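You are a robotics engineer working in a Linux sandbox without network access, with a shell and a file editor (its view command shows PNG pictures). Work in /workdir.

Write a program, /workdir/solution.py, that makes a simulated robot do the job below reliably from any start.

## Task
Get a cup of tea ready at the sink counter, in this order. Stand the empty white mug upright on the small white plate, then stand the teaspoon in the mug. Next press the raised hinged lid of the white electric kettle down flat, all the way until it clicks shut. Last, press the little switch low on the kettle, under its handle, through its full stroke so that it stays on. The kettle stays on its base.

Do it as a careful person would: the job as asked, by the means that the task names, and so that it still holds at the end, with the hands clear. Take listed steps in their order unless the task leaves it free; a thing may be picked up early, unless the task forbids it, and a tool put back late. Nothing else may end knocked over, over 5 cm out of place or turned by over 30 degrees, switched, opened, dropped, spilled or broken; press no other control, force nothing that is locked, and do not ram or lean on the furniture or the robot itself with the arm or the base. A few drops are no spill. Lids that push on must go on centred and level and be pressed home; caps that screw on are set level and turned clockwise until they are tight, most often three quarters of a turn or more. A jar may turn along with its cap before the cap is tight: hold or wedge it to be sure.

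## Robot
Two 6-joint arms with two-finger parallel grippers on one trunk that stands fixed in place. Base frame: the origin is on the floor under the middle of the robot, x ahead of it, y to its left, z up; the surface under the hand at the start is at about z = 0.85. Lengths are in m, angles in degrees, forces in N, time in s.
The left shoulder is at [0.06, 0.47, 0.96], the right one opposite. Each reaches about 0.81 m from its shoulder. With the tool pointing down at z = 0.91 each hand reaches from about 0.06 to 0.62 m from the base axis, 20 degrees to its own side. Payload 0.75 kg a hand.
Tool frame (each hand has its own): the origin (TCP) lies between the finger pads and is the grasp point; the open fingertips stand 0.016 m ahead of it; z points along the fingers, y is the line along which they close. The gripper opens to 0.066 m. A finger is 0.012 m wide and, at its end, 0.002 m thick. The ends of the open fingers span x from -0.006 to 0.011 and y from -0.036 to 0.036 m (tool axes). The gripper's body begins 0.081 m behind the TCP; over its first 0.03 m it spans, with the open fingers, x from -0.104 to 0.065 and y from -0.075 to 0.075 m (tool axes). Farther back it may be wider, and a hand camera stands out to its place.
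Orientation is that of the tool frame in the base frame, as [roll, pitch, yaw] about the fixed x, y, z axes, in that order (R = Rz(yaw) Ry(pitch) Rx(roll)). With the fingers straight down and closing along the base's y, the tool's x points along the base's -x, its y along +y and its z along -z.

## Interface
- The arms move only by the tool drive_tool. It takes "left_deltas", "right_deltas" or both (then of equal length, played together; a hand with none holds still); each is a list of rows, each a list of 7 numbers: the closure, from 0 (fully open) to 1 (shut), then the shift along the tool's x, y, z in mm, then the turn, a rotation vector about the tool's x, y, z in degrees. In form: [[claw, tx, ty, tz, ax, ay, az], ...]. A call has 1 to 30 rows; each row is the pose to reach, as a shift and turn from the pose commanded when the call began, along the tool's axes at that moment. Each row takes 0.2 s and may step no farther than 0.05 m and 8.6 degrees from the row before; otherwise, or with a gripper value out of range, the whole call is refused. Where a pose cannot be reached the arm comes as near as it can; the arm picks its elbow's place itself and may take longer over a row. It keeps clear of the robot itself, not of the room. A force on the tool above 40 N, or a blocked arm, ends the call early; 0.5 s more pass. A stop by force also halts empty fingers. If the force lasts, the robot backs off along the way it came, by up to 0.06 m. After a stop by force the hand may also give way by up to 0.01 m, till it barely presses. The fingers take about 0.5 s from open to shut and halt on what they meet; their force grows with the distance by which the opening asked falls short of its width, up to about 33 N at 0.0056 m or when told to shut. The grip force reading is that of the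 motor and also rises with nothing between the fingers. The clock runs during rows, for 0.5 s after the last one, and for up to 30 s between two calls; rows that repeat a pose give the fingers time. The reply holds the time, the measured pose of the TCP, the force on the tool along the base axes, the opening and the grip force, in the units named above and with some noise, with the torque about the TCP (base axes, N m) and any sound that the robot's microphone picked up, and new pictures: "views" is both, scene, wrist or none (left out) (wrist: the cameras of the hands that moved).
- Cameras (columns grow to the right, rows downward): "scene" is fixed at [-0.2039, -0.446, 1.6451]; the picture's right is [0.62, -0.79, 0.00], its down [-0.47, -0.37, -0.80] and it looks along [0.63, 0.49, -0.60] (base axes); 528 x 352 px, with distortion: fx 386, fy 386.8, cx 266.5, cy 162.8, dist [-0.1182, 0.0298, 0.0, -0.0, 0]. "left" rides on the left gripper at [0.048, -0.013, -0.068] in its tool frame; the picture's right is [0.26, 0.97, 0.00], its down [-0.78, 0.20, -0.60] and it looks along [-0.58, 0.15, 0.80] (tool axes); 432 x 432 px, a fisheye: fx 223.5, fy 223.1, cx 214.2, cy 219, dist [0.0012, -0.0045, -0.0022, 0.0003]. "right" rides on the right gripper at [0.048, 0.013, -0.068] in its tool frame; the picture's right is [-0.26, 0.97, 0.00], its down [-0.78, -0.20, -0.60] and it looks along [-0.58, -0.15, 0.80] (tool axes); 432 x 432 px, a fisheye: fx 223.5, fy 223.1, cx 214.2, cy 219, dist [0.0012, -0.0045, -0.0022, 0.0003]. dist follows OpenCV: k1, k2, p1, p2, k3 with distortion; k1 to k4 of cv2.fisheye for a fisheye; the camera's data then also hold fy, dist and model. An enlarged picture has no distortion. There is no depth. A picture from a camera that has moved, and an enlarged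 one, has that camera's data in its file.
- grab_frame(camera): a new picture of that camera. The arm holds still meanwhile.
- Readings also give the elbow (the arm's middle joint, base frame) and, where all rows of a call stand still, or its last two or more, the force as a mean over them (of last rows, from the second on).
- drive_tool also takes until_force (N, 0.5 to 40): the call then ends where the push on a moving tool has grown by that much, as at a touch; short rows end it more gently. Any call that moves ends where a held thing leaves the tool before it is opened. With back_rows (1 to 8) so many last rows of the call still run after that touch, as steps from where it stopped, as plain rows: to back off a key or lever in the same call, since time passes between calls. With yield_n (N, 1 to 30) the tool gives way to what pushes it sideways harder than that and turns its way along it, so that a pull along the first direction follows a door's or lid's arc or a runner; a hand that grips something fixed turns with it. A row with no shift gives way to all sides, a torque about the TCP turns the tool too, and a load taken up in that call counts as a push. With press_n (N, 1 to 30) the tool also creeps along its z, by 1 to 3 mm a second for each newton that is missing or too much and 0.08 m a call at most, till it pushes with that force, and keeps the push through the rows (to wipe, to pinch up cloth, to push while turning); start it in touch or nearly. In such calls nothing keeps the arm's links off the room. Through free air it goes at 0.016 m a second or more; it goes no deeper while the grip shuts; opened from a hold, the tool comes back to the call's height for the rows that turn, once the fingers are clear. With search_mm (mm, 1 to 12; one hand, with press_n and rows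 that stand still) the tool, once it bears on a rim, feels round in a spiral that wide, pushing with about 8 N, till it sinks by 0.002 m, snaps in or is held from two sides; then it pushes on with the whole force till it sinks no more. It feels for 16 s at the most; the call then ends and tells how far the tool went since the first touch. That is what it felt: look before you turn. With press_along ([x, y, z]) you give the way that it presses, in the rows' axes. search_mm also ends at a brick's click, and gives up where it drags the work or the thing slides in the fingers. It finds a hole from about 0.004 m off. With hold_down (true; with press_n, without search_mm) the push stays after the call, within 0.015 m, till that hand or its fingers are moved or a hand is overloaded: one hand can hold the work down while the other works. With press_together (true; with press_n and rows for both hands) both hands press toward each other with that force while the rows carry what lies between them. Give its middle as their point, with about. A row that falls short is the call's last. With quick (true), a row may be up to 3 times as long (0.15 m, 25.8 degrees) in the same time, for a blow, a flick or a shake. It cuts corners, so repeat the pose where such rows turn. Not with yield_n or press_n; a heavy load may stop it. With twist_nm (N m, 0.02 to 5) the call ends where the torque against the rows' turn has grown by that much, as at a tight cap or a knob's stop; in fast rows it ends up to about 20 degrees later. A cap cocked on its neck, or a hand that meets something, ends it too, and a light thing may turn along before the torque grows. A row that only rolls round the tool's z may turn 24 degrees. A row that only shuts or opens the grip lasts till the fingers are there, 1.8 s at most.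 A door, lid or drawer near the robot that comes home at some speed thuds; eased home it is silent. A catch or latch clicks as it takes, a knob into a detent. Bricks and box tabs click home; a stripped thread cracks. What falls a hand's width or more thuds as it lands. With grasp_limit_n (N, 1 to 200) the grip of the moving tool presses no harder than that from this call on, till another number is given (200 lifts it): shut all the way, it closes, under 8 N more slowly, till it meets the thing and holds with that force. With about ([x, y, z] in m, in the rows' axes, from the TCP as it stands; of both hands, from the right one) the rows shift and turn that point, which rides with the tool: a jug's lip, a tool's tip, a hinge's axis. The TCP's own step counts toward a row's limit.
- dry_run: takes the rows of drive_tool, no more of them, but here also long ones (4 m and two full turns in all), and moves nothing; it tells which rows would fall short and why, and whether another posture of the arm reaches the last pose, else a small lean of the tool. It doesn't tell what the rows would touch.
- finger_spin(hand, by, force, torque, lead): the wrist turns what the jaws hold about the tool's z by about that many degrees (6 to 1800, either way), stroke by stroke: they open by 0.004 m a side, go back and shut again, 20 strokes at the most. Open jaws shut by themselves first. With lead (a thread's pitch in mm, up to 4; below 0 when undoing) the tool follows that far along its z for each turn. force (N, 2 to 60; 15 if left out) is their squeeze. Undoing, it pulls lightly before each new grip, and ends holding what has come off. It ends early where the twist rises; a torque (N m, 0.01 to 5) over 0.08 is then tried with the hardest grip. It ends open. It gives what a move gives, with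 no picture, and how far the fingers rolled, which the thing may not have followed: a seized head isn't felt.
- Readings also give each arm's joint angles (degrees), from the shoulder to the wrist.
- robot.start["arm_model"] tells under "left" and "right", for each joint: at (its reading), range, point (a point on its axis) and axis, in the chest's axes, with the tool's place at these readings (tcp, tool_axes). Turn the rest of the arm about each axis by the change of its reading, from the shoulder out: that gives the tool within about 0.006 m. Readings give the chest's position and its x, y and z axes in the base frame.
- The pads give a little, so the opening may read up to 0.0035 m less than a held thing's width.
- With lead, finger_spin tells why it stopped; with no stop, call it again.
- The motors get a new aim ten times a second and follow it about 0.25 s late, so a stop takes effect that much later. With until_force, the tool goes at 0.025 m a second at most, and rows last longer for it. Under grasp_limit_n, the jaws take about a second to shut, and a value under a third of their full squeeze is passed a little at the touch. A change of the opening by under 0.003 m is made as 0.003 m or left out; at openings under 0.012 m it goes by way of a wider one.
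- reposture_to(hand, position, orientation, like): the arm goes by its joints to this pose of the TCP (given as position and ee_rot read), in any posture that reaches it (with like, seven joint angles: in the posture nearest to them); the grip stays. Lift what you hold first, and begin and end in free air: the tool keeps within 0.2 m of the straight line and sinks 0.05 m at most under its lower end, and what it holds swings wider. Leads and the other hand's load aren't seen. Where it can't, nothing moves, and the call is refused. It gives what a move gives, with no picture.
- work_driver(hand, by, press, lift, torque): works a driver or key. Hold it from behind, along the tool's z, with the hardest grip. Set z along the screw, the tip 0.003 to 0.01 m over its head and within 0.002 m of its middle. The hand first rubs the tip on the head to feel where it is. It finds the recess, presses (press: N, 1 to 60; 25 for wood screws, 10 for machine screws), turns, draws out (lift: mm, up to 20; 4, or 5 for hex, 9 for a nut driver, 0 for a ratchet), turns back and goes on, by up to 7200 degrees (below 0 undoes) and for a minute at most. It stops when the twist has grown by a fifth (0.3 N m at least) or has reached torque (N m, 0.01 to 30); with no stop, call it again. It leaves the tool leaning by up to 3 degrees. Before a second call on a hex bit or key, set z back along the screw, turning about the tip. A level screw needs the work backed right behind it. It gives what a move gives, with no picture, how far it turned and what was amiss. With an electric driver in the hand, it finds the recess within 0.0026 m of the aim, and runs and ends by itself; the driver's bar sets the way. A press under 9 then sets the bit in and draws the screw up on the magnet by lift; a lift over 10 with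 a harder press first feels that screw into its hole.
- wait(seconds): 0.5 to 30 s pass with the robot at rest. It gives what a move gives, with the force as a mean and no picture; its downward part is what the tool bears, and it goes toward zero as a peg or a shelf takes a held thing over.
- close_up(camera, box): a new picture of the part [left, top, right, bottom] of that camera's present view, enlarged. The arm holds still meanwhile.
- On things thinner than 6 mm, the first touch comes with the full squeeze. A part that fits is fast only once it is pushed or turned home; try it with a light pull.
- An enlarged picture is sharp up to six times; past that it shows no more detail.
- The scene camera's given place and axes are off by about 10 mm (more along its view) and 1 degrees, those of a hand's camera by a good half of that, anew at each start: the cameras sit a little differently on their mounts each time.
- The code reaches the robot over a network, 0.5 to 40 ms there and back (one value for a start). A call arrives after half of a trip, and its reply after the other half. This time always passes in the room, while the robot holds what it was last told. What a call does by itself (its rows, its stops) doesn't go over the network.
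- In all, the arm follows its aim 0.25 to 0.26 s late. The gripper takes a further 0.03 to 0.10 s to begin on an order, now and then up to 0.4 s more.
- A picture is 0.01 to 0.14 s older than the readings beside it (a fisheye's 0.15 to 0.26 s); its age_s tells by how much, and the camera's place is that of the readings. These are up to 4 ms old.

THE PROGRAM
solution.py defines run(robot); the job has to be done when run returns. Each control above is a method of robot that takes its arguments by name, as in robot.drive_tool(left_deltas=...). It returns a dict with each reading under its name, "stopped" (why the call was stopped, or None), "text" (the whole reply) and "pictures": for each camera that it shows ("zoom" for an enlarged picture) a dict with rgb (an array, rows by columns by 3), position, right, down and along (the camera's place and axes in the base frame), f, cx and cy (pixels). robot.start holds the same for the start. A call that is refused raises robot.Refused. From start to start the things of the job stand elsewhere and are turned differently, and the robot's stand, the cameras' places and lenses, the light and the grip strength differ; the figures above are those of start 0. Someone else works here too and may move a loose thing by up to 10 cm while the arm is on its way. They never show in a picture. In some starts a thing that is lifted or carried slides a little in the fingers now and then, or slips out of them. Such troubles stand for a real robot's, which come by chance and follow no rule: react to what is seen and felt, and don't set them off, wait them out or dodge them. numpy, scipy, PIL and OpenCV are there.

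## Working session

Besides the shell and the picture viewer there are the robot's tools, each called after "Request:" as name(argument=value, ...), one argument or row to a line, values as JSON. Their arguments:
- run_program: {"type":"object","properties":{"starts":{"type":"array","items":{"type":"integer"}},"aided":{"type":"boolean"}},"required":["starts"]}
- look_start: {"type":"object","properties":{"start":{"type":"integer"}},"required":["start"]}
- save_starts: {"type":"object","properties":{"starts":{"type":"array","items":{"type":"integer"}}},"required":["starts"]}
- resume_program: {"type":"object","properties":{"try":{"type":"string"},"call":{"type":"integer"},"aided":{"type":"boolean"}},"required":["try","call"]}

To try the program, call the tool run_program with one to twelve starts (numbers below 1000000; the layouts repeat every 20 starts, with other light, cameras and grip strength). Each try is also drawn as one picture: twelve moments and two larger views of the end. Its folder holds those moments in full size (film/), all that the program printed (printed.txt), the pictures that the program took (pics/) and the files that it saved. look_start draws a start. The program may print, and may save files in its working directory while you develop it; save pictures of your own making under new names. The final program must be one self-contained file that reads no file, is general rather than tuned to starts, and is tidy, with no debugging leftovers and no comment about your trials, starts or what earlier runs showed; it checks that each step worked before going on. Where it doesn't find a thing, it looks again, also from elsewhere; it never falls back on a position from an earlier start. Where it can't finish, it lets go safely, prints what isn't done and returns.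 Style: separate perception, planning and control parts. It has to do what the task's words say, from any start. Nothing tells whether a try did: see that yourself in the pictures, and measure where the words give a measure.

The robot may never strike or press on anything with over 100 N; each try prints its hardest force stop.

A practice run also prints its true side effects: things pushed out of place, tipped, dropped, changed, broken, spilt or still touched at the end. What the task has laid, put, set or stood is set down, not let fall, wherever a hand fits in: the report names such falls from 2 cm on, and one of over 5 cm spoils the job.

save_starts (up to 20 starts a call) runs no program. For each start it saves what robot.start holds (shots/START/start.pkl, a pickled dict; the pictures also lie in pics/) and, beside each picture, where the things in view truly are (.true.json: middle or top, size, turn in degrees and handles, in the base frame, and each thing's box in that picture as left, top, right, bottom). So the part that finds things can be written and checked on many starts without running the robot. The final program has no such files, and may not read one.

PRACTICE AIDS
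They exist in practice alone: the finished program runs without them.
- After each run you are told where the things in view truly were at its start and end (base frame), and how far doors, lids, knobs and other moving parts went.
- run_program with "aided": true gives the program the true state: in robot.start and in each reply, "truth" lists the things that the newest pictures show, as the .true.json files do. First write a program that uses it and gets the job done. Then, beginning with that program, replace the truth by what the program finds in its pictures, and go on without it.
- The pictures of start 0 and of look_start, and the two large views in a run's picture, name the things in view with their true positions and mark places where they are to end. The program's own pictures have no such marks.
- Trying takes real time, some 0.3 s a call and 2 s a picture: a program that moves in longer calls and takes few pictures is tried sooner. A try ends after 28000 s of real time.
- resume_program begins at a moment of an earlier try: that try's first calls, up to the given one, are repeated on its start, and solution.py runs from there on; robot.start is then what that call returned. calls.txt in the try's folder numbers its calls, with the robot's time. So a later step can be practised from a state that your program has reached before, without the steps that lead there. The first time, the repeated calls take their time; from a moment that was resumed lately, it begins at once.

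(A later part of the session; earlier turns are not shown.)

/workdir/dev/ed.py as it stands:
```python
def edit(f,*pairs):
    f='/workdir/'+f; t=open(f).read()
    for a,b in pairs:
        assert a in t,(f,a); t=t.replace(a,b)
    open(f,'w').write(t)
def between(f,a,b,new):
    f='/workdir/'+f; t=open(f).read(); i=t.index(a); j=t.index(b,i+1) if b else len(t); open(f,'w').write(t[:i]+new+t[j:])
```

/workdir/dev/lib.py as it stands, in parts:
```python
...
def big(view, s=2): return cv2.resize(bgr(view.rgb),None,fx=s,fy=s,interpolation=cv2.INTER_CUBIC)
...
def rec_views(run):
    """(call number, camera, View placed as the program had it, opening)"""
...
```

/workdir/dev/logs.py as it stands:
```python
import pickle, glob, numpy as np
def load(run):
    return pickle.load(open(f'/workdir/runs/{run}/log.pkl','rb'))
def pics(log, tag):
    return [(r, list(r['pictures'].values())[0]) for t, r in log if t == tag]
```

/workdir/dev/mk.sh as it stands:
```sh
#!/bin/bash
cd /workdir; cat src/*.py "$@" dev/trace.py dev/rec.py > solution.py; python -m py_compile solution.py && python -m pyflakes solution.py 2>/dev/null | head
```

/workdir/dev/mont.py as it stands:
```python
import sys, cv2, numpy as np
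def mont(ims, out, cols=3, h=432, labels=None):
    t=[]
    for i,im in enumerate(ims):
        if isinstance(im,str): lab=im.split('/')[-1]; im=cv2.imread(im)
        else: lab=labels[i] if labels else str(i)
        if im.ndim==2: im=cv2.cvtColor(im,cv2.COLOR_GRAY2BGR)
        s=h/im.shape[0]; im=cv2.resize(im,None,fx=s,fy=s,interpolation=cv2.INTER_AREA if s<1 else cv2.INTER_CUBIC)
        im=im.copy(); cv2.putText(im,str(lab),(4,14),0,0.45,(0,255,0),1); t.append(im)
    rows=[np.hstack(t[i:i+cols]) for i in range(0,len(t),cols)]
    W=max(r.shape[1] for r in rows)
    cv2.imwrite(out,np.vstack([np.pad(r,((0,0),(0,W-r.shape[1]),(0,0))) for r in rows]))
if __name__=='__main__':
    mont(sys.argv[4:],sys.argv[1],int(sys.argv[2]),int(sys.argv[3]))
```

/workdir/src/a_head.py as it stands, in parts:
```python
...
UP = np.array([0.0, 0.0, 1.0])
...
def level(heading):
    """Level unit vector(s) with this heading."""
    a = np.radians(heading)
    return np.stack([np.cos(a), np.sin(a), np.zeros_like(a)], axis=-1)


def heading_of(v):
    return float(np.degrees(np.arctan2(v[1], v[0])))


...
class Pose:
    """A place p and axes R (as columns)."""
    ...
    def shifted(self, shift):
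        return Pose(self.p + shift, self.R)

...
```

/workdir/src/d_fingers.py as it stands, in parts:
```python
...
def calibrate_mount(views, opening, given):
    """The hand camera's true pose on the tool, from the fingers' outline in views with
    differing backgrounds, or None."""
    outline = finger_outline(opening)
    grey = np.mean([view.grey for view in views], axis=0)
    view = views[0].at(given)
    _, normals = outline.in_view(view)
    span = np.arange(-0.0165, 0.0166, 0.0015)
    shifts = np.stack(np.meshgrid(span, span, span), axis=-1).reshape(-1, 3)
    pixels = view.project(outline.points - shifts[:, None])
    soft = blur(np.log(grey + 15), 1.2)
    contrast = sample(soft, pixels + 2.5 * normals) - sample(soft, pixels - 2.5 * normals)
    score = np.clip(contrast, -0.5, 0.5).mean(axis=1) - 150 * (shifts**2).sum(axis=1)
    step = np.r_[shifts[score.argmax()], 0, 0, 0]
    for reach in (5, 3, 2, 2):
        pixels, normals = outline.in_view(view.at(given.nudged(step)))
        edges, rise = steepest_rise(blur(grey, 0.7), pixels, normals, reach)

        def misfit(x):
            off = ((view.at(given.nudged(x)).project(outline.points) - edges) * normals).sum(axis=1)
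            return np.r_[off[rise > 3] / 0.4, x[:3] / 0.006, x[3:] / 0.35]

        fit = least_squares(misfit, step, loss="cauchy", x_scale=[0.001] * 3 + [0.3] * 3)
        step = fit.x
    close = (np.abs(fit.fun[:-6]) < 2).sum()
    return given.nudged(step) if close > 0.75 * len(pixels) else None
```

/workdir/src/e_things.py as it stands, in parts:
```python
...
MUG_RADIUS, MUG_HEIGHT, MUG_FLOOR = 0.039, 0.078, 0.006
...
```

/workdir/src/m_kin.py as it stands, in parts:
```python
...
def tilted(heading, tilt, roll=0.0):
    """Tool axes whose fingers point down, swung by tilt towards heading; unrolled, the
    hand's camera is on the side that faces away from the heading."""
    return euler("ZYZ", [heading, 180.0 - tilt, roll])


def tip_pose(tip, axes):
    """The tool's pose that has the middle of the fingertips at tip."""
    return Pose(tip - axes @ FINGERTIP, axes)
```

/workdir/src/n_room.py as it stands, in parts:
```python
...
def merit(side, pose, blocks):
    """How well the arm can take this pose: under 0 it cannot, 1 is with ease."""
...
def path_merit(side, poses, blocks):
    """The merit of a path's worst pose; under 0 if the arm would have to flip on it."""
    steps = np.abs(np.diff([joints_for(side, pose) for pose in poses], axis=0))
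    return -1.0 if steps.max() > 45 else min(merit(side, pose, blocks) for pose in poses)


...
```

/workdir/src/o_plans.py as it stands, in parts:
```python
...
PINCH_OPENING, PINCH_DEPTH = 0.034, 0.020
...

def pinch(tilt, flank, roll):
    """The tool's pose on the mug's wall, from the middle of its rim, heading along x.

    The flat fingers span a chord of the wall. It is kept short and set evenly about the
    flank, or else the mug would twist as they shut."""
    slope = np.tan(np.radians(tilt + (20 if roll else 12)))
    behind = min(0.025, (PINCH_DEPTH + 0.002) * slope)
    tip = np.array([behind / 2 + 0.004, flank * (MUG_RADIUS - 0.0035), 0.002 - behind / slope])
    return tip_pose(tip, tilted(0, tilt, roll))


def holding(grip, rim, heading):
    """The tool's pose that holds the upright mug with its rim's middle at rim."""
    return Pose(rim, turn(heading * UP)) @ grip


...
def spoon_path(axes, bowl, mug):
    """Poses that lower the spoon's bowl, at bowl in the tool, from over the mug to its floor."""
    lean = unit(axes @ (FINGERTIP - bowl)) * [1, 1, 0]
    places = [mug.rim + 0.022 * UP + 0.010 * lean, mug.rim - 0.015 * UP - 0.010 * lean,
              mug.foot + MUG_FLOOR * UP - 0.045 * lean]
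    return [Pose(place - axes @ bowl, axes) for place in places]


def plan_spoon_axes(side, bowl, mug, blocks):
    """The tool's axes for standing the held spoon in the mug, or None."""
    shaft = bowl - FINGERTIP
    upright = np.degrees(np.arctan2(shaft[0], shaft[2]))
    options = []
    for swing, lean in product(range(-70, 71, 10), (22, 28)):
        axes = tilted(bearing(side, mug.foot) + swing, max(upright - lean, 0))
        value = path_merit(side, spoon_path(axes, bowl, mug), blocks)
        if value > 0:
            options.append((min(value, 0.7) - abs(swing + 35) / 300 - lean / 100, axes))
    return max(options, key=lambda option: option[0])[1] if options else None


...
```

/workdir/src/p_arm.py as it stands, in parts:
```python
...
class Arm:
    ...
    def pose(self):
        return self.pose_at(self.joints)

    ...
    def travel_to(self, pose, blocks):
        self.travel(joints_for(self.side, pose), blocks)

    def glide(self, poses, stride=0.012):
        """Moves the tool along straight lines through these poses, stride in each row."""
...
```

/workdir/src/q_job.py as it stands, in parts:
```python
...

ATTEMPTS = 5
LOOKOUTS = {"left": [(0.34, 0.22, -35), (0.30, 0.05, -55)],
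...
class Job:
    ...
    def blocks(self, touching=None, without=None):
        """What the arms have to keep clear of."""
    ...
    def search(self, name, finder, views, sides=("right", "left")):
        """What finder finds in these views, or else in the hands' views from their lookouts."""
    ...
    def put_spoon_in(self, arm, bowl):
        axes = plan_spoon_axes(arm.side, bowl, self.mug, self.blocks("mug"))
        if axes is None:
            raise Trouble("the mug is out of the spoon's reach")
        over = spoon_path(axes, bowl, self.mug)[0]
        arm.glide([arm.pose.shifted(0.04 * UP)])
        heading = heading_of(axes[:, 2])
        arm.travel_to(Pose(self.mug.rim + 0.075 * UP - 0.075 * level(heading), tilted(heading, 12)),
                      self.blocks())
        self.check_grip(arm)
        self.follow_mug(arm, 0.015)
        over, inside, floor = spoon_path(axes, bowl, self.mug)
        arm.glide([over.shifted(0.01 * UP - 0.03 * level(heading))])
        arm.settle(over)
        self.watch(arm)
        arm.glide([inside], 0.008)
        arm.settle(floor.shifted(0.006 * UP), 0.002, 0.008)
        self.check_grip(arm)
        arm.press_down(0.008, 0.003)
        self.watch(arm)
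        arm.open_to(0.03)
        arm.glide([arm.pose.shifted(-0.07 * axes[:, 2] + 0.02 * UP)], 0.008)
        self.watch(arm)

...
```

Request:
run_program(
  starts=[0,5,2],
  aided=true,
)

```text
start 0: the program ran to its end; ended at 414 s after 289 calls; force stops 0; side effects: none; picture: runs/008_start0/film.png
truly, at the start (base frame, m): white mug middle [0.47, 0.12, 0.889], turned -60.0 degrees; small enamel plate middle [0.354, -0.099, 0.86], turned -104.0 degrees; teaspoon middle [0.464, -0.325, 0.853], turned 132.0 degrees; grounds mug top [0.461, 0.136, 0.856], turned -60.0 degrees; kettle lid middle [0.593, -0.125, 1.119], turned to 82.0 degrees (shut 0.0, open 82.0); kettle switch middle [0.602, -0.177, 0.889], turned to 0.0 degrees (shut 0.0, open 14.0); water jug middle [0.416, -0.6, 0.925], turned 0.0 degrees; sponge middle [0.281, -0.379, 0.87]; sink tap middle [0.603, 0.46, 1.053], turned to 0.0 degrees (shut 0.0, open 120.0); immersion heater middle [0.448, -0.48, 0.867], turned 180.0 degrees; coffee bean jar lid middle [0.26, -0.76, 0.964], turned -90.0 degrees; coffee bean jar middle [0.26, -0.76, 0.909], turned -90.0 degrees; sink blind winder middle [0.652, -0.426, 1.344], turned to 0.0 degrees (shut 0.0, open 1440.0); immersion heater plug middle [0.688, -0.55, 1.0], turned -90.0 degrees; kettle base plug middle [0.688, -0.36, 1.0], turned -90.0 degrees; immersion heater switch middle [0.67, -0.66, 0.993], turned to -0.0 degrees (shut 0.0, open 55.0)
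truly, at the end (base frame, m): white mug middle [0.366, -0.115, 0.894], turned -60.0 degrees; small enamel plate middle [0.355, -0.099, 0.859], turned -104.0 degrees; teaspoon middle [0.469, -0.322, 0.853], turned 131.0 degrees; grounds mug top [0.356, -0.099, 0.861], turned -60.0 degrees; kettle lid middle [0.593, -0.125, 1.119], turned to 82.0 degrees (shut 0.0, open 82.0); kettle switch middle [0.602, -0.177, 0.889], turned to 0.0 degrees (shut 0.0, open 14.0); water jug middle [0.416, -0.6, 0.925], turned 0.0 degrees; sponge middle [0.281, -0.379, 0.87]; sink tap middle [0.603, 0.46, 1.053], turned to 0.0 degrees (shut 0.0, open 120.0); immersion heater middle [0.448, -0.48, 0.867], turned 180.0 degrees; coffee bean jar lid middle [0.26, -0.76, 0.964], turned -90.0 degrees; coffee bean jar middle [0.26, -0.76, 0.909], turned -90.0 degrees; sink blind winder middle [0.652, -0.426, 1.344], turned to 0.0 degrees (shut 0.0, open 1440.0); immersion heater plug middle [0.688, -0.55, 1.0], turned -90.0 degrees; kettle base plug middle [0.688, -0.36, 1.0], turned -90.0 degrees
truly, parts that move: kettle lid turns from 0 (shut) to 82 (open) degrees: 82 at the start, 82 to 82 on the way, 82 at the end; kettle switch turns from 0 (shut) to 14 (open) degrees: 0 at the start, 0 to 0 on the way, 0 at the end; sink tap turns from 0 (shut) to 120 (open) degrees: 0 at the start, 0 to 0 on the way, 0 at the end; sink blind winder turns from 0 (shut) to 1440 (open) degrees: 0 at the start, 0 to 0 on the way, 0 at the end; immersion heater switch turns from 0 (shut) to 55 (open) degrees: -0 at the start, -0 to -0 on the way, -0 at the end
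Beginning this step again, because the mug is not where it was.
Beginning this step again, because the mug is not where it was.
Beginning this step again, because the mug is not where it was.
Beginning this step again, because the mug is not where it was.
Beginning this step again, because the mug is not where it was.
Not done, because the spoon did not come to stand in the mug: standing the spoon in the mug; shutting the kettle's lid; switching the kettle on

start 5: the program ran to its end; ended at 512 s after 332 calls; force stops 0; side effects: none; picture: runs/008_start5/film.png
truly, at the start (base frame, m): white mug middle [0.5, 0.181, 0.889], turned -91.0 degrees; small enamel plate middle [0.355, 0.035, 0.859], turned -76.0 degrees; teaspoon middle [0.445, -0.275, 0.853], turned 3.0 degrees; grounds mug top [0.5, 0.2, 0.856], turned -91.0 degrees; kettle lid middle [0.593, -0.075, 1.119], turned to 82.0 degrees (shut 0.0, open 82.0); kettle switch middle [0.602, -0.127, 0.889], turned to 0.0 degrees (shut 0.0, open 14.0); water jug middle [0.416, -0.55, 0.925], turned 0.0 degrees; coffee bean jar lid middle [0.26, -0.71, 0.964], turned -90.0 degrees; sponge middle [0.281, -0.329, 0.87]; sink tap middle [0.603, 0.51, 1.053], turned to 0.0 degrees (shut 0.0, open 120.0); immersion heater middle [0.448, -0.43, 0.867], turned 180.0 degrees; coffee bean jar middle [0.26, -0.71, 0.909], turned -90.0 degrees; sink blind winder middle [0.652, -0.376, 1.344], turned to 0.0 degrees (shut 0.0, open 1440.0); immersion heater plug middle [0.688, -0.5, 1.0], turned -90.0 degrees; ground coffee jar lid middle [0.25, -0.82, 0.934], turned -90.0 degrees; immersion heater switch middle [0.67, -0.61, 0.993], turned to -0.0 degrees (shut 0.0, open 55.0)
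truly, at the end (base frame, m): white mug middle [0.353, 0.017, 0.894], turned -102.0 degrees; small enamel plate middle [0.355, 0.035, 0.859], turned -76.0 degrees; teaspoon middle [0.455, -0.284, 0.853], turned 2.0 degrees; grounds mug top [0.357, 0.035, 0.861], turned -102.0 degrees; kettle lid middle [0.593, -0.075, 1.119], turned to 82.0 degrees (shut 0.0, open 82.0); kettle switch middle [0.602, -0.127, 0.889], turned to 0.0 degrees (shut 0.0, open 14.0); water jug middle [0.416, -0.55, 0.925], turned 0.0 degrees; coffee bean jar lid middle [0.26, -0.71, 0.964], turned -90.0 degrees; sink tap middle [0.603, 0.51, 1.053], turned to 0.0 degrees (shut 0.0, open 120.0); sponge middle [0.281, -0.329, 0.87]; immersion heater middle [0.448, -0.43, 0.867], turned 180.0 degrees; coffee bean jar middle [0.26, -0.71, 0.909], turned -90.0 degrees; sink blind winder middle [0.652, -0.376, 1.344], turned to 0.0 degrees (shut 0.0, open 1440.0); immersion heater plug middle [0.688, -0.5, 1.0], turned -90.0 degrees; ground coffee jar lid middle [0.25, -0.82, 0.934], turned -90.0 degrees; immersion heater switch middle [0.67, -0.61, 0.993], turned to -0.0 degrees (shut 0.0, open 55.0)
truly, parts that move: kettle lid turns from 0 (shut) to 82 (open) degrees: 82 at the start, 82 to 82 on the way, 82 at the end; kettle switch turns from 0 (shut) to 14 (open) degrees: 0 at the start, 0 to 0 on the way, 0 at the end; sink tap turns from 0 (shut) to 120 (open) degrees: 0 at the start, 0 to 0 on the way, 0 at the end; sink blind winder turns from 0 (shut) to 1440 (open) degrees: 0 at the start, 0 to 0 on the way, 0 at the end; immersion heater switch turns from 0 (shut) to 55 (open) degrees: -0 at the start, -0 to -0 on the way, -0 at the end; coffee mill crank turns from 0 (shut) to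 360 (open) degrees: 0 at the start, 0 to 0 on the way, 0 at the end
Beginning this step again, because the mug is not where it was.
Beginning this step again, because the mug is not where it was.
Beginning this step again, because the mug is not where it was.
Beginning this step again, because the mug is not where it was.
Beginning this step again, because the mug is not where it was.
Not done, because the spoon did not come to stand in the mug: standing the spoon in the mug; shutting the kettle's lid; switching the kettle on

start 2: the program ran to its end; ended at 516 s after 374 calls; force stops 0; side effects: none; picture: runs/008_start2/film.png
truly, at the start (base frame, m): white mug middle [0.502, 0.073, 0.889], turned -69.0 degrees; small enamel plate middle [0.355, -0.184, 0.859], turned 158.0 degrees; teaspoon middle [0.499, -0.387, 0.853], turned 96.0 degrees; grounds mug top [0.495, 0.09, 0.856], turned -69.0 degrees; kettle lid middle [0.593, -0.175, 1.119], turned to 82.0 degrees (shut 0.0, open 82.0); kettle switch middle [0.602, -0.227, 0.889], turned to 0.0 degrees (shut 0.0, open 14.0); sponge middle [0.281, -0.429, 0.87]; water jug middle [0.416, -0.65, 0.925], turned 0.0 degrees; sink tap middle [0.603, 0.41, 1.053], turned to 0.0 degrees (shut 0.0, open 120.0); immersion heater middle [0.448, -0.53, 0.867], turned 180.0 degrees; coffee bean jar lid middle [0.26, -0.81, 0.964], turned -90.0 degrees; sink blind winder middle [0.652, -0.476, 1.344], turned to 0.0 degrees (shut 0.0, open 1440.0); kettle base plug middle [0.688, -0.41, 1.0], turned -90.0 degrees; immersion heater plug middle [0.688, -0.6, 1.0], turned -90.0 degrees; coffee bean jar middle [0.26, -0.81, 0.909], turned -90.0 degrees
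truly, at the end (base frame, m): white mug middle [0.363, -0.202, 0.894], turned -74.0 degrees; small enamel plate middle [0.355, -0.184, 0.859], turned 158.0 degrees; teaspoon middle [0.507, -0.381, 0.853], turned 95.0 degrees; grounds mug top [0.358, -0.184, 0.861], turned -74.0 degrees; kettle lid middle [0.593, -0.175, 1.119], turned to 82.0 degrees (shut 0.0, open 82.0); kettle switch middle [0.602, -0.227, 0.889], turned to 0.0 degrees (shut 0.0, open 14.0); sponge middle [0.281, -0.429, 0.87]; sink tap middle [0.603, 0.41, 1.053], turned to 0.0 degrees (shut 0.0, open 120.0); water jug middle [0.416, -0.65, 0.925], turned 0.0 degrees; immersion heater middle [0.448, -0.53, 0.867], turned 180.0 degrees; sink blind winder middle [0.652, -0.476, 1.344], turned to 0.0 degrees (shut 0.0, open 1440.0); coffee bean jar lid middle [0.26, -0.81, 0.964], turned -90.0 degrees; kettle base plug middle [0.688, -0.41, 1.0], turned -90.0 degrees; immersion heater plug middle [0.688, -0.6, 1.0], turned -90.0 degrees; coffee bean jar middle [0.26, -0.81, 0.909], turned -90.0 degrees
truly, parts that move: kettle lid turns from 0 (shut) to 82 (open) degrees: 82 at the start, 82 to 82 on the way, 82 at the end; kettle switch turns from 0 (shut) to 14 (open) degrees: 0 at the start, 0 to 0 on the way, 0 at the end; sink tap turns from 0 (shut) to 120 (open) degrees: 0 at the start, 0 to 0 on the way, 0 at the end; sink blind winder turns from 0 (shut) to 1440 (open) degrees: 0 at the start, 0 to 0 on the way, 0 at the end; immersion heater switch turns from 0 (shut) to 55 (open) degrees: -0 at the start, -0 to -0 on the way, -0 at the end
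Beginning this step again, because the mug is not where it was.
Beginning this step again, because the mug is not where it was.
Beginning this step again, because the mug is not where it was.
Beginning this step again, because the mug is not where it was.
Beginning this step again, because the mug is not where it was.
Not done, because the spoon did not come to stand in the mug: standing the spoon in the mug; shutting the kettle's lid; switching the kettle on
```

```bash
cd /workdir && for n in 0 5 2; do grep -E "mount|held|press|plan_mug" runs/008_start$n/notes.txt | head -13 | cut -c1-150; grep -B4 -m1 "> recover" runs/008_start$n/notes.txt| cut -c1-150; done; rm -f view/a.png; python - <<'EOF'
exec(open('/workdir/dev/lib.py').read())
import re
ims=[]
for n in (0,5,2):
    run=f'008_start{n}'; i=int(re.search(r'\[(\d+)\] > recover',open(f'/workdir/runs/{run}/notes.txt').read()).group(1)); V={i:v for i,c,v,o in rec_views(run)}
    im=big(V[i],1.2); c,_=cv2.findContours((cv2.resize(V[i].hidden,None,fx=1.2,fy=1.2)>.5).astype(np.uint8),cv2.RETR_LIST,cv2.CHAIN_APPROX_NONE); cv2.drawContours(im,c,-1,(0,255,0),1); ims.append(im)
cv2.imwrite('/workdir/view/a.png',np.hstack(ims))
EOF
```

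```text
[8] mount [1.4, 1.9, 1.8, 0.2, -0.7, 0.1]
[16] mount [1.3, -8.1, 3.8, -0.6, -0.1, -0.2]
[24] plan_mug_onto_plate Move left tilt 30 y+1 top -20 -33 m0.59
[47] held P[464.1, 130.6, 961.0]h-0z[-0.05, 0.0, 1.0] moved [6.8, -3.8, 0.8, -0.2, -2.6, 0.0] 0.98 1
[51] held P[359.5, -102.2, 958.2]h-12z[-0.04, 0.03, 1.0] moved [0.1, -1.3, -1.8, -1.0, 0.7, -0.0] 0.98 1
[60] held P[352.0, -97.8, 949.2]h-13z[0.0, -0.0, 1.0] moved [-0.0, 0.2, 0.3, 0.2, -0.2, 0.0] 0.98 1
[66] press 69.3 65.8/4 63.2/4 62.0/8 61.7/12
[103] press 3.9 0.9/4 -0.6/7 -0.7/14
[147] press 3.7 -0.8/6 -1.0/14 -0.9/20
[192] press 5.1 2.3/5 0.4/4 -0.8/7 -0.8/16
[233] press 4.4 0.2/5 -1.0/13 -1.1/16
[275] press 5.0 1.6/6 -0.6/10 -0.7/16
[107]   sight r 110 [1, 0, 0, 0, 0, 0] tip [482, -346, 875] open 11.9
[111]   sight r 405 [4, 2, -3, 0, 0, 0] tip [281, -116, 989] open 11.9
[111]   rim mug  [0.18]
[111] find_mug None
[111] > recover the mug is not where it was
[8] mount [4.2, -0.8, -2.7, 0.1, 0.2, -0.5]
[16] mount [-1.4, 1.9, -0.9, -0.2, -0.7, -0.3]
[24] plan_mug_onto_plate Move left tilt 18 y+1 top -52 -76 m0.88
[54] held P[501.1, 190.5, 960.3]h0z[-0.0, 0.03, 1.0] moved [3.4, -7.6, 2.9, -1.9, -0.6, -0.0] 0.92 1
[58] held P[357.0, 26.1, 963.4]h-24z[-0.0, 0.03, 1.0] moved [-0.3, -0.3, -0.6, 0.2, 0.5, 0.0] 0.94 1
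[65] held P[355.3, 33.0, 948.0]h-24z[0.0, -0.0, 1.0] moved [-0.2, -0.2, -0.4, -0.1, 0.3, 0.0] 0.92 1
[73] press 68.8 67.8/5 63.7/6 61.9/10 61.5/14
[111] press 4.5 0.2/8 0.1/19 0.1/20
[163] press 4.8 2.6/6 0.3/9 0.3/15
[212] press 4.2 -0.1/8 -0.3/19 -0.3/22
[260] press 3.9 0.6/6 0.1/17 0.1/20
[313] press 4.0 0.3/7 -0.0/16 -0.0/20
[115]   sight r 120 [0, 0, 0, 0, 0, 0] tip [408, -275, 872] open 11.9
[121]   sight r 425 [1, 2, 0, 0, 0, 0] tip [284, 10, 991] open 11.9
[121]   rim mug  [0.11]
[121] find_mug None
[121] > recover the mug is not where it was
[8] mount [3.2, 7.3, -17.0, -0.7, -0.2, -0.1]
[16] mount [-0.4, 5.5, 4.6, -0.7, 0.1, 0.2]
[24] plan_mug_onto_plate Move left tilt 18 y+1 top -62 -77 m0.88
[56] held P[493.0, 78.9, 958.6]h-0z[-0.05, 0.01, 1.0] moved [2.3, -8.0, 0.5, -1.2, -2.8, -0.0] 0.98 1
[60] held P[359.2, -6.6, 959.6]h-16z[-0.04, 0.03, 1.0] moved [-0.5, -0.3, -1.1, -0.2, 0.7, 0.0] 0.91 1
[66] held P[361.3, 0.2, 942.5]h-16z[-0.02, 0.01, 1.0] moved [0.3, 0.3, 0.7, 0.1, -0.7, 0.0] 0.94 1
[72] press 59.9 56.5/5 56.6/14 56.5/10
[82] plan_mug_onto_plate Move right tilt 18 y+1 top 37 24 m0.88
[114] held P[366.4, -0.3, 957.0]h-0z[-0.03, -0.07, 1.0] moved [8.9, 2.6, -0.7, 3.6, -2.3, -0.0] 1.0 1
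[118] held P[368.1, -181.9, 968.9]h-14z[-0.06, -0.09, 0.99] moved [-0.0, -0.2, 0.3, 0.9, 0.1, -0.0] 1.0 1
[124] held P[352.5, -187.7, 946.4]h-14z[0.0, 0.01, 1.0] moved [-0.0, 0.0, -0.1, -0.1, -0.0, -0.0] 1.0 1
[129] press 68.9 65.5/5 64.0/11 64.0/15
[166] press 3.9 -0.1/8 -0.1/15
[170]   sight r 141 [0, 0, 1, 0, 0, 0] tip [500, -422, 872] open 11.7
[175]   sight r 377 [-7, 4, 4, 0, -1, 0] tip [272, -188, 997] open 11.7
[175]   rim mug  [0.26]
[175] find_mug None
[175] > recover the mug is not where it was
```

View /workdir/view/a.png

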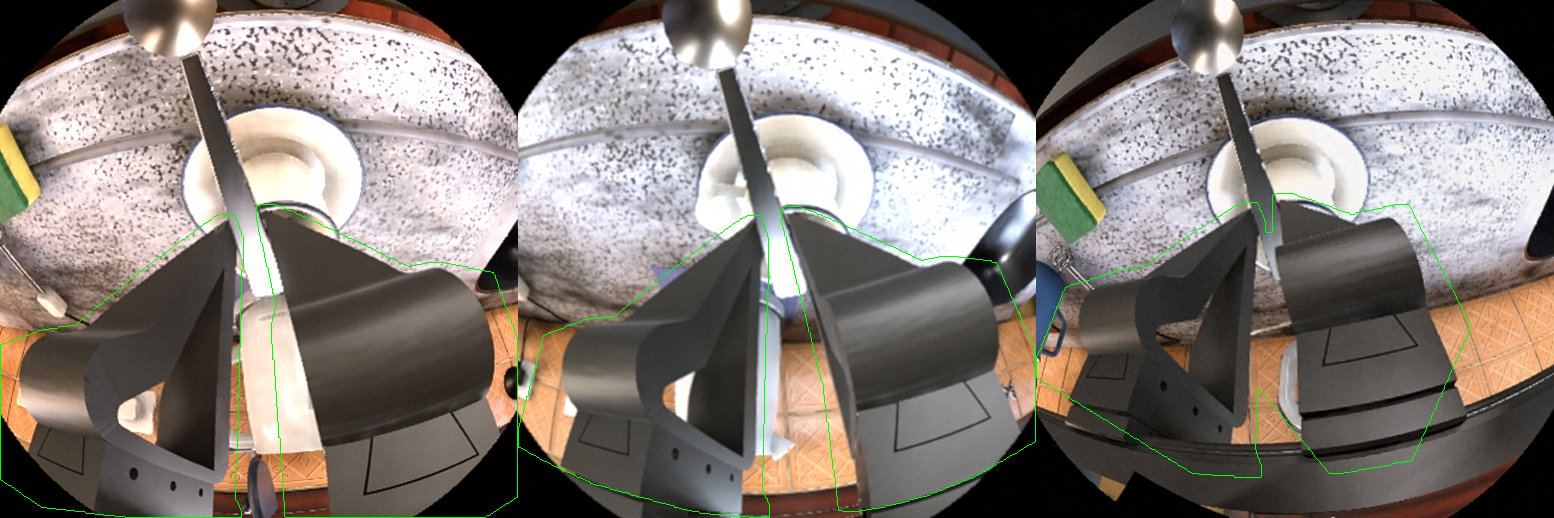

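```bash
cd /workdir && cat > /tmp/e.py <<'EOF'
exec(open('/workdir/dev/ed.py').read())
between('src/o_plans.py','def pinch(','def holding','''def pinch(tilt, flank, roll):
    """The tool's pose on the mug's wall, from the middle of its rim, heading along x."""
    ahead = 0.5 * PINCH_DEPTH * np.tan(np.radians(tilt)) + 0.002
    return tip_pose(np.array([ahead, flank * (MUG_RADIUS - 0.003), -PINCH_DEPTH]),
                    tilted(0, tilt, roll))


''')
edit('src/o_plans.py',("def plan_spoon_axes",'''def spoon_lookout(axes, mug):
    """A pose from which the hand with the spoon sees the mug, on its way to these axes."""
    heading = heading_of(axes[:, 2])
    return Pose(mug.rim + 0.075 * UP - 0.04 * level(heading), tilted(heading, 28))


def plan_spoon_axes'''),
("value = path_merit(side, spoon_path(axes, bowl, mug), blocks)","value = min(path_merit(side, spoon_path(axes, bowl, mug), blocks),\n                    merit(side, spoon_lookout(axes, mug), blocks))"))
edit('src/d_fingers.py',("np.meshgrid(span, span, span)","np.meshgrid(span, span, 1.5 * span)"),("- 150 * (shifts**2)","- 100 * (shifts**2)"))
edit('src/q_job.py',("""        heading = heading_of(axes[:, 2])
        arm.travel_to(Pose(self.mug.rim + 0.075 * UP - 0.075 * level(heading), tilted(heading, 12)),
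                      self.blocks())
""","""        arm.travel_to(spoon_lookout(axes, self.mug), self.blocks())
"""),("        over = spoon_path(axes, bowl, self.mug)[0]\n",""),
("        arm.glide([over.shifted(0.01 * UP - 0.03 * level(heading))])\n","        arm.glide([Pose(arm.pose.p + 0.04 * UP, arm.pose.R), over.shifted(0.015 * UP)])\n"))
edit('src/q_job.py',("ATTEMPTS = 5","ATTEMPTS = 3"))
EOF
python /tmp/e.py; python dev/t14.py 2>&1 | cut -d'|' -f2 | cut -c1-100; dev/mk.sh dev/aid.py
```

```text
 0.6 ([71, 15, 118, -95, 54, 129], 12, 70) (45, 48) (55, 60)
 0.6 ([71, 15, 118, -95, 54, 129], 12, 70) (45, 48) (55, 60)
 0.6 ([67, 6, 131, -95, 57, 134], 4, 70) (45, 48) (55, 60)
 0.6 ([73, 24, 102, -93, 51, 121], 17, 70) (45, 48) (55, 60)
 0.6 ([73, 20, 109, -94, 52, 125], 15, 70) (45, 48) (55, 60)
 0.6 ([74, 31, 91, -89, 50, 115], 20, 70) (45, 48) (55, 60)
 0.6 ([43, 11, 124, 124, 36, -142], 73, 70) (45, 48) (55, 60)
 0.6 ([73, 24, 103, -93, 51, 122], 17, 70) (45, 48) (55, 60)
 0.6 ([64, 12, 122, -124, 35, 141], 34, 70) (45, 48) (55, 60)
 0.6 ([74, 30, 93, -90, 50, 116], 19, 70) (45, 48) (55, 60)
 0.26 ([69, 10, 126, -96, 56, 132], 8, 70) (45, 48) (55, 60)
 0.6 ([69, 15, 118, -95, 54, 129], 10, 70) (45, 48) (55, 60)
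 0.6 ([71, 15, 118, -95, 54, 129], 12, 70) (45, 48) (55, 60)
 0.49 ([74, 26, 100, -92, 51, 120], 18, 70) (45, 48) (55, 60)
 0.6 ([72, 15, 117, -95, 54, 129], 13, 70) (45, 48) (55, 60)
 0.6 ([68, 7, 130, -95, 57, 134], 5, 70) (45, 48) (55, 60)
 0.6 ([73, 23, 104, -93, 52, 122], 16, 70) (45, 48) (55, 60)
 0.6 ([35, 3, 136, 125, 39, -145], 68, 70) (45, 48) (55, 60)
 0.6 ([74, 29, 94, -90, 50, 117], 19, 70) (45, 48) (55, 60)
 0.6 ([67, 7, 130, -95, 57, 134], 4, 70) (45, 48) (55, 60)
```

Request:
run_program(
  starts=[0,5],
  aided=true,
)

```text
start 0: the program ran to its end; ended at 241 s after 181 calls; force stops 0; side effects: none; picture: runs/009_start0/film.png
truly, at the start (base frame, m): white mug middle [0.47, 0.12, 0.889], turned -60.0 degrees; small enamel plate middle [0.354, -0.099, 0.86], turned -104.0 degrees; teaspoon middle [0.464, -0.325, 0.853], turned 132.0 degrees; grounds mug top [0.461, 0.136, 0.856], turned -60.0 degrees; kettle lid middle [0.593, -0.125, 1.119], turned to 82.0 degrees (shut 0.0, open 82.0); kettle switch middle [0.602, -0.177, 0.889], turned to 0.0 degrees (shut 0.0, open 14.0); water jug middle [0.416, -0.6, 0.925], turned 0.0 degrees; sponge middle [0.281, -0.379, 0.87]; sink tap middle [0.603, 0.46, 1.053], turned to 0.0 degrees (shut 0.0, open 120.0); immersion heater middle [0.448, -0.48, 0.867], turned 180.0 degrees; coffee bean jar lid middle [0.26, -0.76, 0.964], turned -90.0 degrees; coffee bean jar middle [0.26, -0.76, 0.909], turned -90.0 degrees; sink blind winder middle [0.652, -0.426, 1.344], turned to 0.0 degrees (shut 0.0, open 1440.0); immersion heater plug middle [0.688, -0.55, 1.0], turned -90.0 degrees; kettle base plug middle [0.688, -0.36, 1.0], turned -90.0 degrees; immersion heater switch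 middle [0.67, -0.66, 0.993], turned to -0.0 degrees (shut 0.0, open 55.0)
truly, at the end (base frame, m): white mug middle [0.363, -0.115, 0.894], turned -76.0 degrees; small enamel plate middle [0.355, -0.099, 0.859], turned -104.0 degrees; teaspoon middle [0.372, -0.093, 0.912], turned -161.0 degrees; grounds mug top [0.359, -0.097, 0.861], turned -76.0 degrees; kettle lid middle [0.588, -0.076, 1.065], turned to -0.0 degrees (shut 0.0, open 82.0); kettle switch middle [0.605, -0.173, 0.879], turned to 14.0 degrees (shut 0.0, open 14.0); water jug middle [0.416, -0.6, 0.925], turned 0.0 degrees; sponge middle [0.281, -0.379, 0.87]; sink tap middle [0.603, 0.46, 1.053], turned to 0.0 degrees (shut 0.0, open 120.0); immersion heater middle [0.448, -0.48, 0.867], turned 180.0 degrees; coffee bean jar lid middle [0.26, -0.76, 0.964], turned -90.0 degrees; coffee bean jar middle [0.26, -0.76, 0.909], turned -90.0 degrees; sink blind winder middle [0.652, -0.426, 1.344], turned to 0.0 degrees (shut 0.0, open 1440.0); immersion heater plug middle [0.688, -0.55, 1.0], turned -90.0 degrees; kettle base plug middle [0.688, -0.36, 1.0], turned -90.0 degrees; immersion heater switch middle [0.67, -0.66, 0.993], turned to -0.0 degrees (shut 0.0, open 55.0)
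truly, parts that move: kettle lid turns from 0 (shut) to 82 (open) degrees: 82 at the start, -0 to 82 on the way, -0 at the end; kettle switch turns from 0 (shut) to 14 (open) degrees: 0 at the start, 0 to 14 on the way, 14 at the end; sink tap turns from 0 (shut) to 120 (open) degrees: 0 at the start, 0 to 0 on the way, 0 at the end; sink blind winder turns from 0 (shut) to 1440 (open) degrees: 0 at the start, 0 to 0 on the way, 0 at the end; immersion heater switch turns from 0 (shut) to 55 (open) degrees: -0 at the start, -0 to -0 on the way, -0 at the end

start 5: the program ran to its end; ended at 260 s after 198 calls; force stops 0; side effects: none; picture: runs/009_start5/film.png
truly, at the start (base frame, m): white mug middle [0.5, 0.181, 0.889], turned -91.0 degrees; small enamel plate middle [0.355, 0.035, 0.859], turned -76.0 degrees; teaspoon middle [0.445, -0.275, 0.853], turned 3.0 degrees; grounds mug top [0.5, 0.2, 0.856], turned -91.0 degrees; kettle lid middle [0.593, -0.075, 1.119], turned to 82.0 degrees (shut 0.0, open 82.0); kettle switch middle [0.602, -0.127, 0.889], turned to 0.0 degrees (shut 0.0, open 14.0); water jug middle [0.416, -0.55, 0.925], turned 0.0 degrees; coffee bean jar lid middle [0.26, -0.71, 0.964], turned -90.0 degrees; sponge middle [0.281, -0.329, 0.87]; sink tap middle [0.603, 0.51, 1.053], turned to 0.0 degrees (shut 0.0, open 120.0); immersion heater middle [0.448, -0.43, 0.867], turned 180.0 degrees; coffee bean jar middle [0.26, -0.71, 0.909], turned -90.0 degrees; sink blind winder middle [0.652, -0.376, 1.344], turned to 0.0 degrees (shut 0.0, open 1440.0); immersion heater plug middle [0.688, -0.5, 1.0], turned -90.0 degrees; ground coffee jar lid middle [0.25, -0.82, 0.934], turned -90.0 degrees; immersion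 heater switch middle [0.67, -0.61, 0.993], turned to -0.0 degrees (shut 0.0, open 55.0)
truly, at the end (base frame, m): white mug middle [0.351, 0.018, 0.894], turned -112.0 degrees; small enamel plate middle [0.355, 0.035, 0.859], turned -76.0 degrees; teaspoon middle [0.369, 0.039, 0.911], turned -158.0 degrees; grounds mug top [0.358, 0.035, 0.861], turned -112.0 degrees; kettle lid middle [0.584, -0.028, 1.065], turned to -0.0 degrees (shut 0.0, open 82.0); kettle switch middle [0.605, -0.125, 0.879], turned to 14.0 degrees (shut 0.0, open 14.0); water jug middle [0.416, -0.55, 0.925], turned 0.0 degrees; coffee bean jar lid middle [0.26, -0.71, 0.964], turned -90.0 degrees; sink tap middle [0.603, 0.51, 1.053], turned to 0.0 degrees (shut 0.0, open 120.0); sponge middle [0.281, -0.329, 0.87]; immersion heater middle [0.448, -0.43, 0.867], turned 180.0 degrees; coffee bean jar middle [0.26, -0.71, 0.909], turned -90.0 degrees; sink blind winder middle [0.652, -0.376, 1.344], turned to 0.0 degrees (shut 0.0, open 1440.0); immersion heater plug middle [0.688, -0.5, 1.0], turned -90.0 degrees; ground coffee jar lid middle [0.25, -0.82, 0.934], turned -90.0 degrees; immersion heater switch middle [0.67, -0.61, 0.993], turned to -0.0 degrees (shut 0.0, open 55.0)
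truly, parts that move: kettle lid turns from 0 (shut) to 82 (open) degrees: 82 at the start, -0 to 82 on the way, -0 at the end; kettle switch turns from 0 (shut) to 14 (open) degrees: 0 at the start, 0 to 14 on the way, 14 at the end; sink tap turns from 0 (shut) to 120 (open) degrees: 0 at the start, 0 to 0 on the way, 0 at the end; sink blind winder turns from 0 (shut) to 1440 (open) degrees: 0 at the start, 0 to 0 on the way, 0 at the end; immersion heater switch turns from 0 (shut) to 55 (open) degrees: -0 at the start, -0 to -0 on the way, -0 at the end; coffee mill crank turns from 0 (shut) to 360 (open) degrees: 0 at the start, 0 to 0 on the way, 0 at the end
```

```bash
cd /workdir; grep -E "held" runs/009_start[05]/notes.txt | cut -c1-150|sed -n '1p;4p'; sed -n '/stand_spoon_in_mug/,$p' runs/009_start0/notes.txt | grep -v " rim " | cut -c1-170; sed -n '/stand_spoon_in_mug/,$p' runs/009_start5/notes.txt | grep -E "truth|press|!!|lid_|lamp"| cut -c1-170
```

```text
runs/009_start0/notes.txt:[51] held P[455.2, 133.5, 958.6]h-0z[-0.01, -0.01, 1.0] moved [-1.9, 1.0, 0.6, 0.3, -1.3, 0.0] 0.94 1
runs/009_start5/notes.txt:[53] held P[497.8, 193.2, 960.3]h-0z[-0.01, 0.01, 1.0] moved [0.8, -2.4, 1.3, -0.2, -0.7, 0.0] 1.0 1
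[80] > stand_spoon_in_mug
[83] find_mug Mug[356.0, -97.4, 856.0] 280.0
[83] find_spoon P[461.0, -323.8, 850.0]h131z[0.0, 0.0, 1.0]
[90]   sight r 311 [-1, -1, -1, -3, 0, 2] tip [479, -351, 933] open 66.0
[90] find_spoon P[460.3, -322.4, 850.0]h132z[0.0, 0.0, 1.0]
[96]   sight r 190 [0, 0, 0, 0, 0, 0] tip [482, -346, 890] open 66.0
[101]   sight r 65 [0, 0, 1, 0, 0, 0] tip [482, -347, 857] open 34.0
[105] press 5.4 1.4/6 -0.7/4 -0.7/17
[109]   sight r 109 [0, 0, 0, 0, 0, 0] tip [482, -344, 874] open 11.9
[113]   sight r 393 [4, 2, -2, -1, 0, 0] tip [321, -104, 990] open 11.9
[113] find_mug Mug[356.2, -96.7, 856.0] 280.0
[121] truth 69 [0.956, 1.076] centre-mug [23.0, 1.0, 160.0] expected [26.0, 5.0, 158.0]
[127] press 106.2 102.2/5 98.4/6 97.8/10
[130] truth 69 [0.861, 0.98] centre-mug [6.0, -4.0, 65.0] expected [8.0, 1.0, 61.0]
[135] truth 51 [0.861, 0.962] centre-mug [14.0, 4.0, 56.0] expected [-57.0, -14.0, 101.0]
[135] > shut_lid
[135] plan_lid_push Push(side='right', flank=-1, heading=43.22565149261831, tilt=48)
[140]   sight r 633 [-3, 5, 2, 1, 0, 0] tip [425, -256, 1060] open 66.0
[140] refine_kettle P[578.9, -73.7, 850.0]h-80z[0.0, 0.0, 1.0]
[155] !! click None
[155] press 232.2 229.7/6 228.7/3 225.9/7 225.6/9 224.7/8 223.3/5 222.0/15*
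[160]   sight r 642 [0, 0, 0, 0, 0, 0] tip [431, -267, 1057] open 66.0
[160] refine_kettle P[579.9, -72.6, 850.0]h-80z[0.0, 0.0, 1.0]
[160] lid_angle 0
[160] > switch_on
[160] plan_switch_push Push(side='right', flank=-1, heading=55.15362924183678, tilt=60)
[164]   sight r 101 [0, -2, 5, 0, -1, 0] tip [539, -269, 966] open 66.0
[168]   sight r 50 [1, -1, 0, 0, 0, 0] tip [577, -214, 923] open 0.0
[174] !! click None
[174] press 52.0 46.7/5 45.6/5 42.9/7 37.4/5*
[180]   sight r 622 [2, -1, -3, -1, 0, -1] tip [435, -266, 1058] open 66.0
[180] refine_kettle P[581.0, -72.4, 850.0]h-84z[0.0, 0.0, 1.0]
[180] lamp_is_lit True
[180] > withdraw
[109] press 4.5 1.9/7 0.3/10 0.3/15
[128] truth 70 [0.958, 1.078] centre-mug [24.0, 7.0, 162.0] expected [26.0, 8.0, 159.0]
[132] press 106.2 101.5/5 97.8/3
[135] truth 70 [0.861, 0.981] centre-mug [4.0, -1.0, 65.0] expected [6.0, -0.0, 62.0]
[140] truth 49 [0.861, 0.96] centre-mug [11.0, 4.0, 55.0] expected [-56.0, -24.0, 103.0]
[140] plan_lid_push Push(side='right', flank=-1, heading=44.411383134624245, tilt=48)
[165] !! click None
[165] press 232.8 229.7/9 228.7/-6 230.7/-12 231.1/-10 228.2/0 228.5/1 227.8/-1 228.0/5 225.6/-8 225.7/10 224.8/10*
[170] lid_angle 2
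[190] !! click None
[190] press 50.7 50.4/2 49.1/3 47.0/4 46.1/6 46.4/6 42.5/4 36.2/4*
[197] lamp_is_lit True
```

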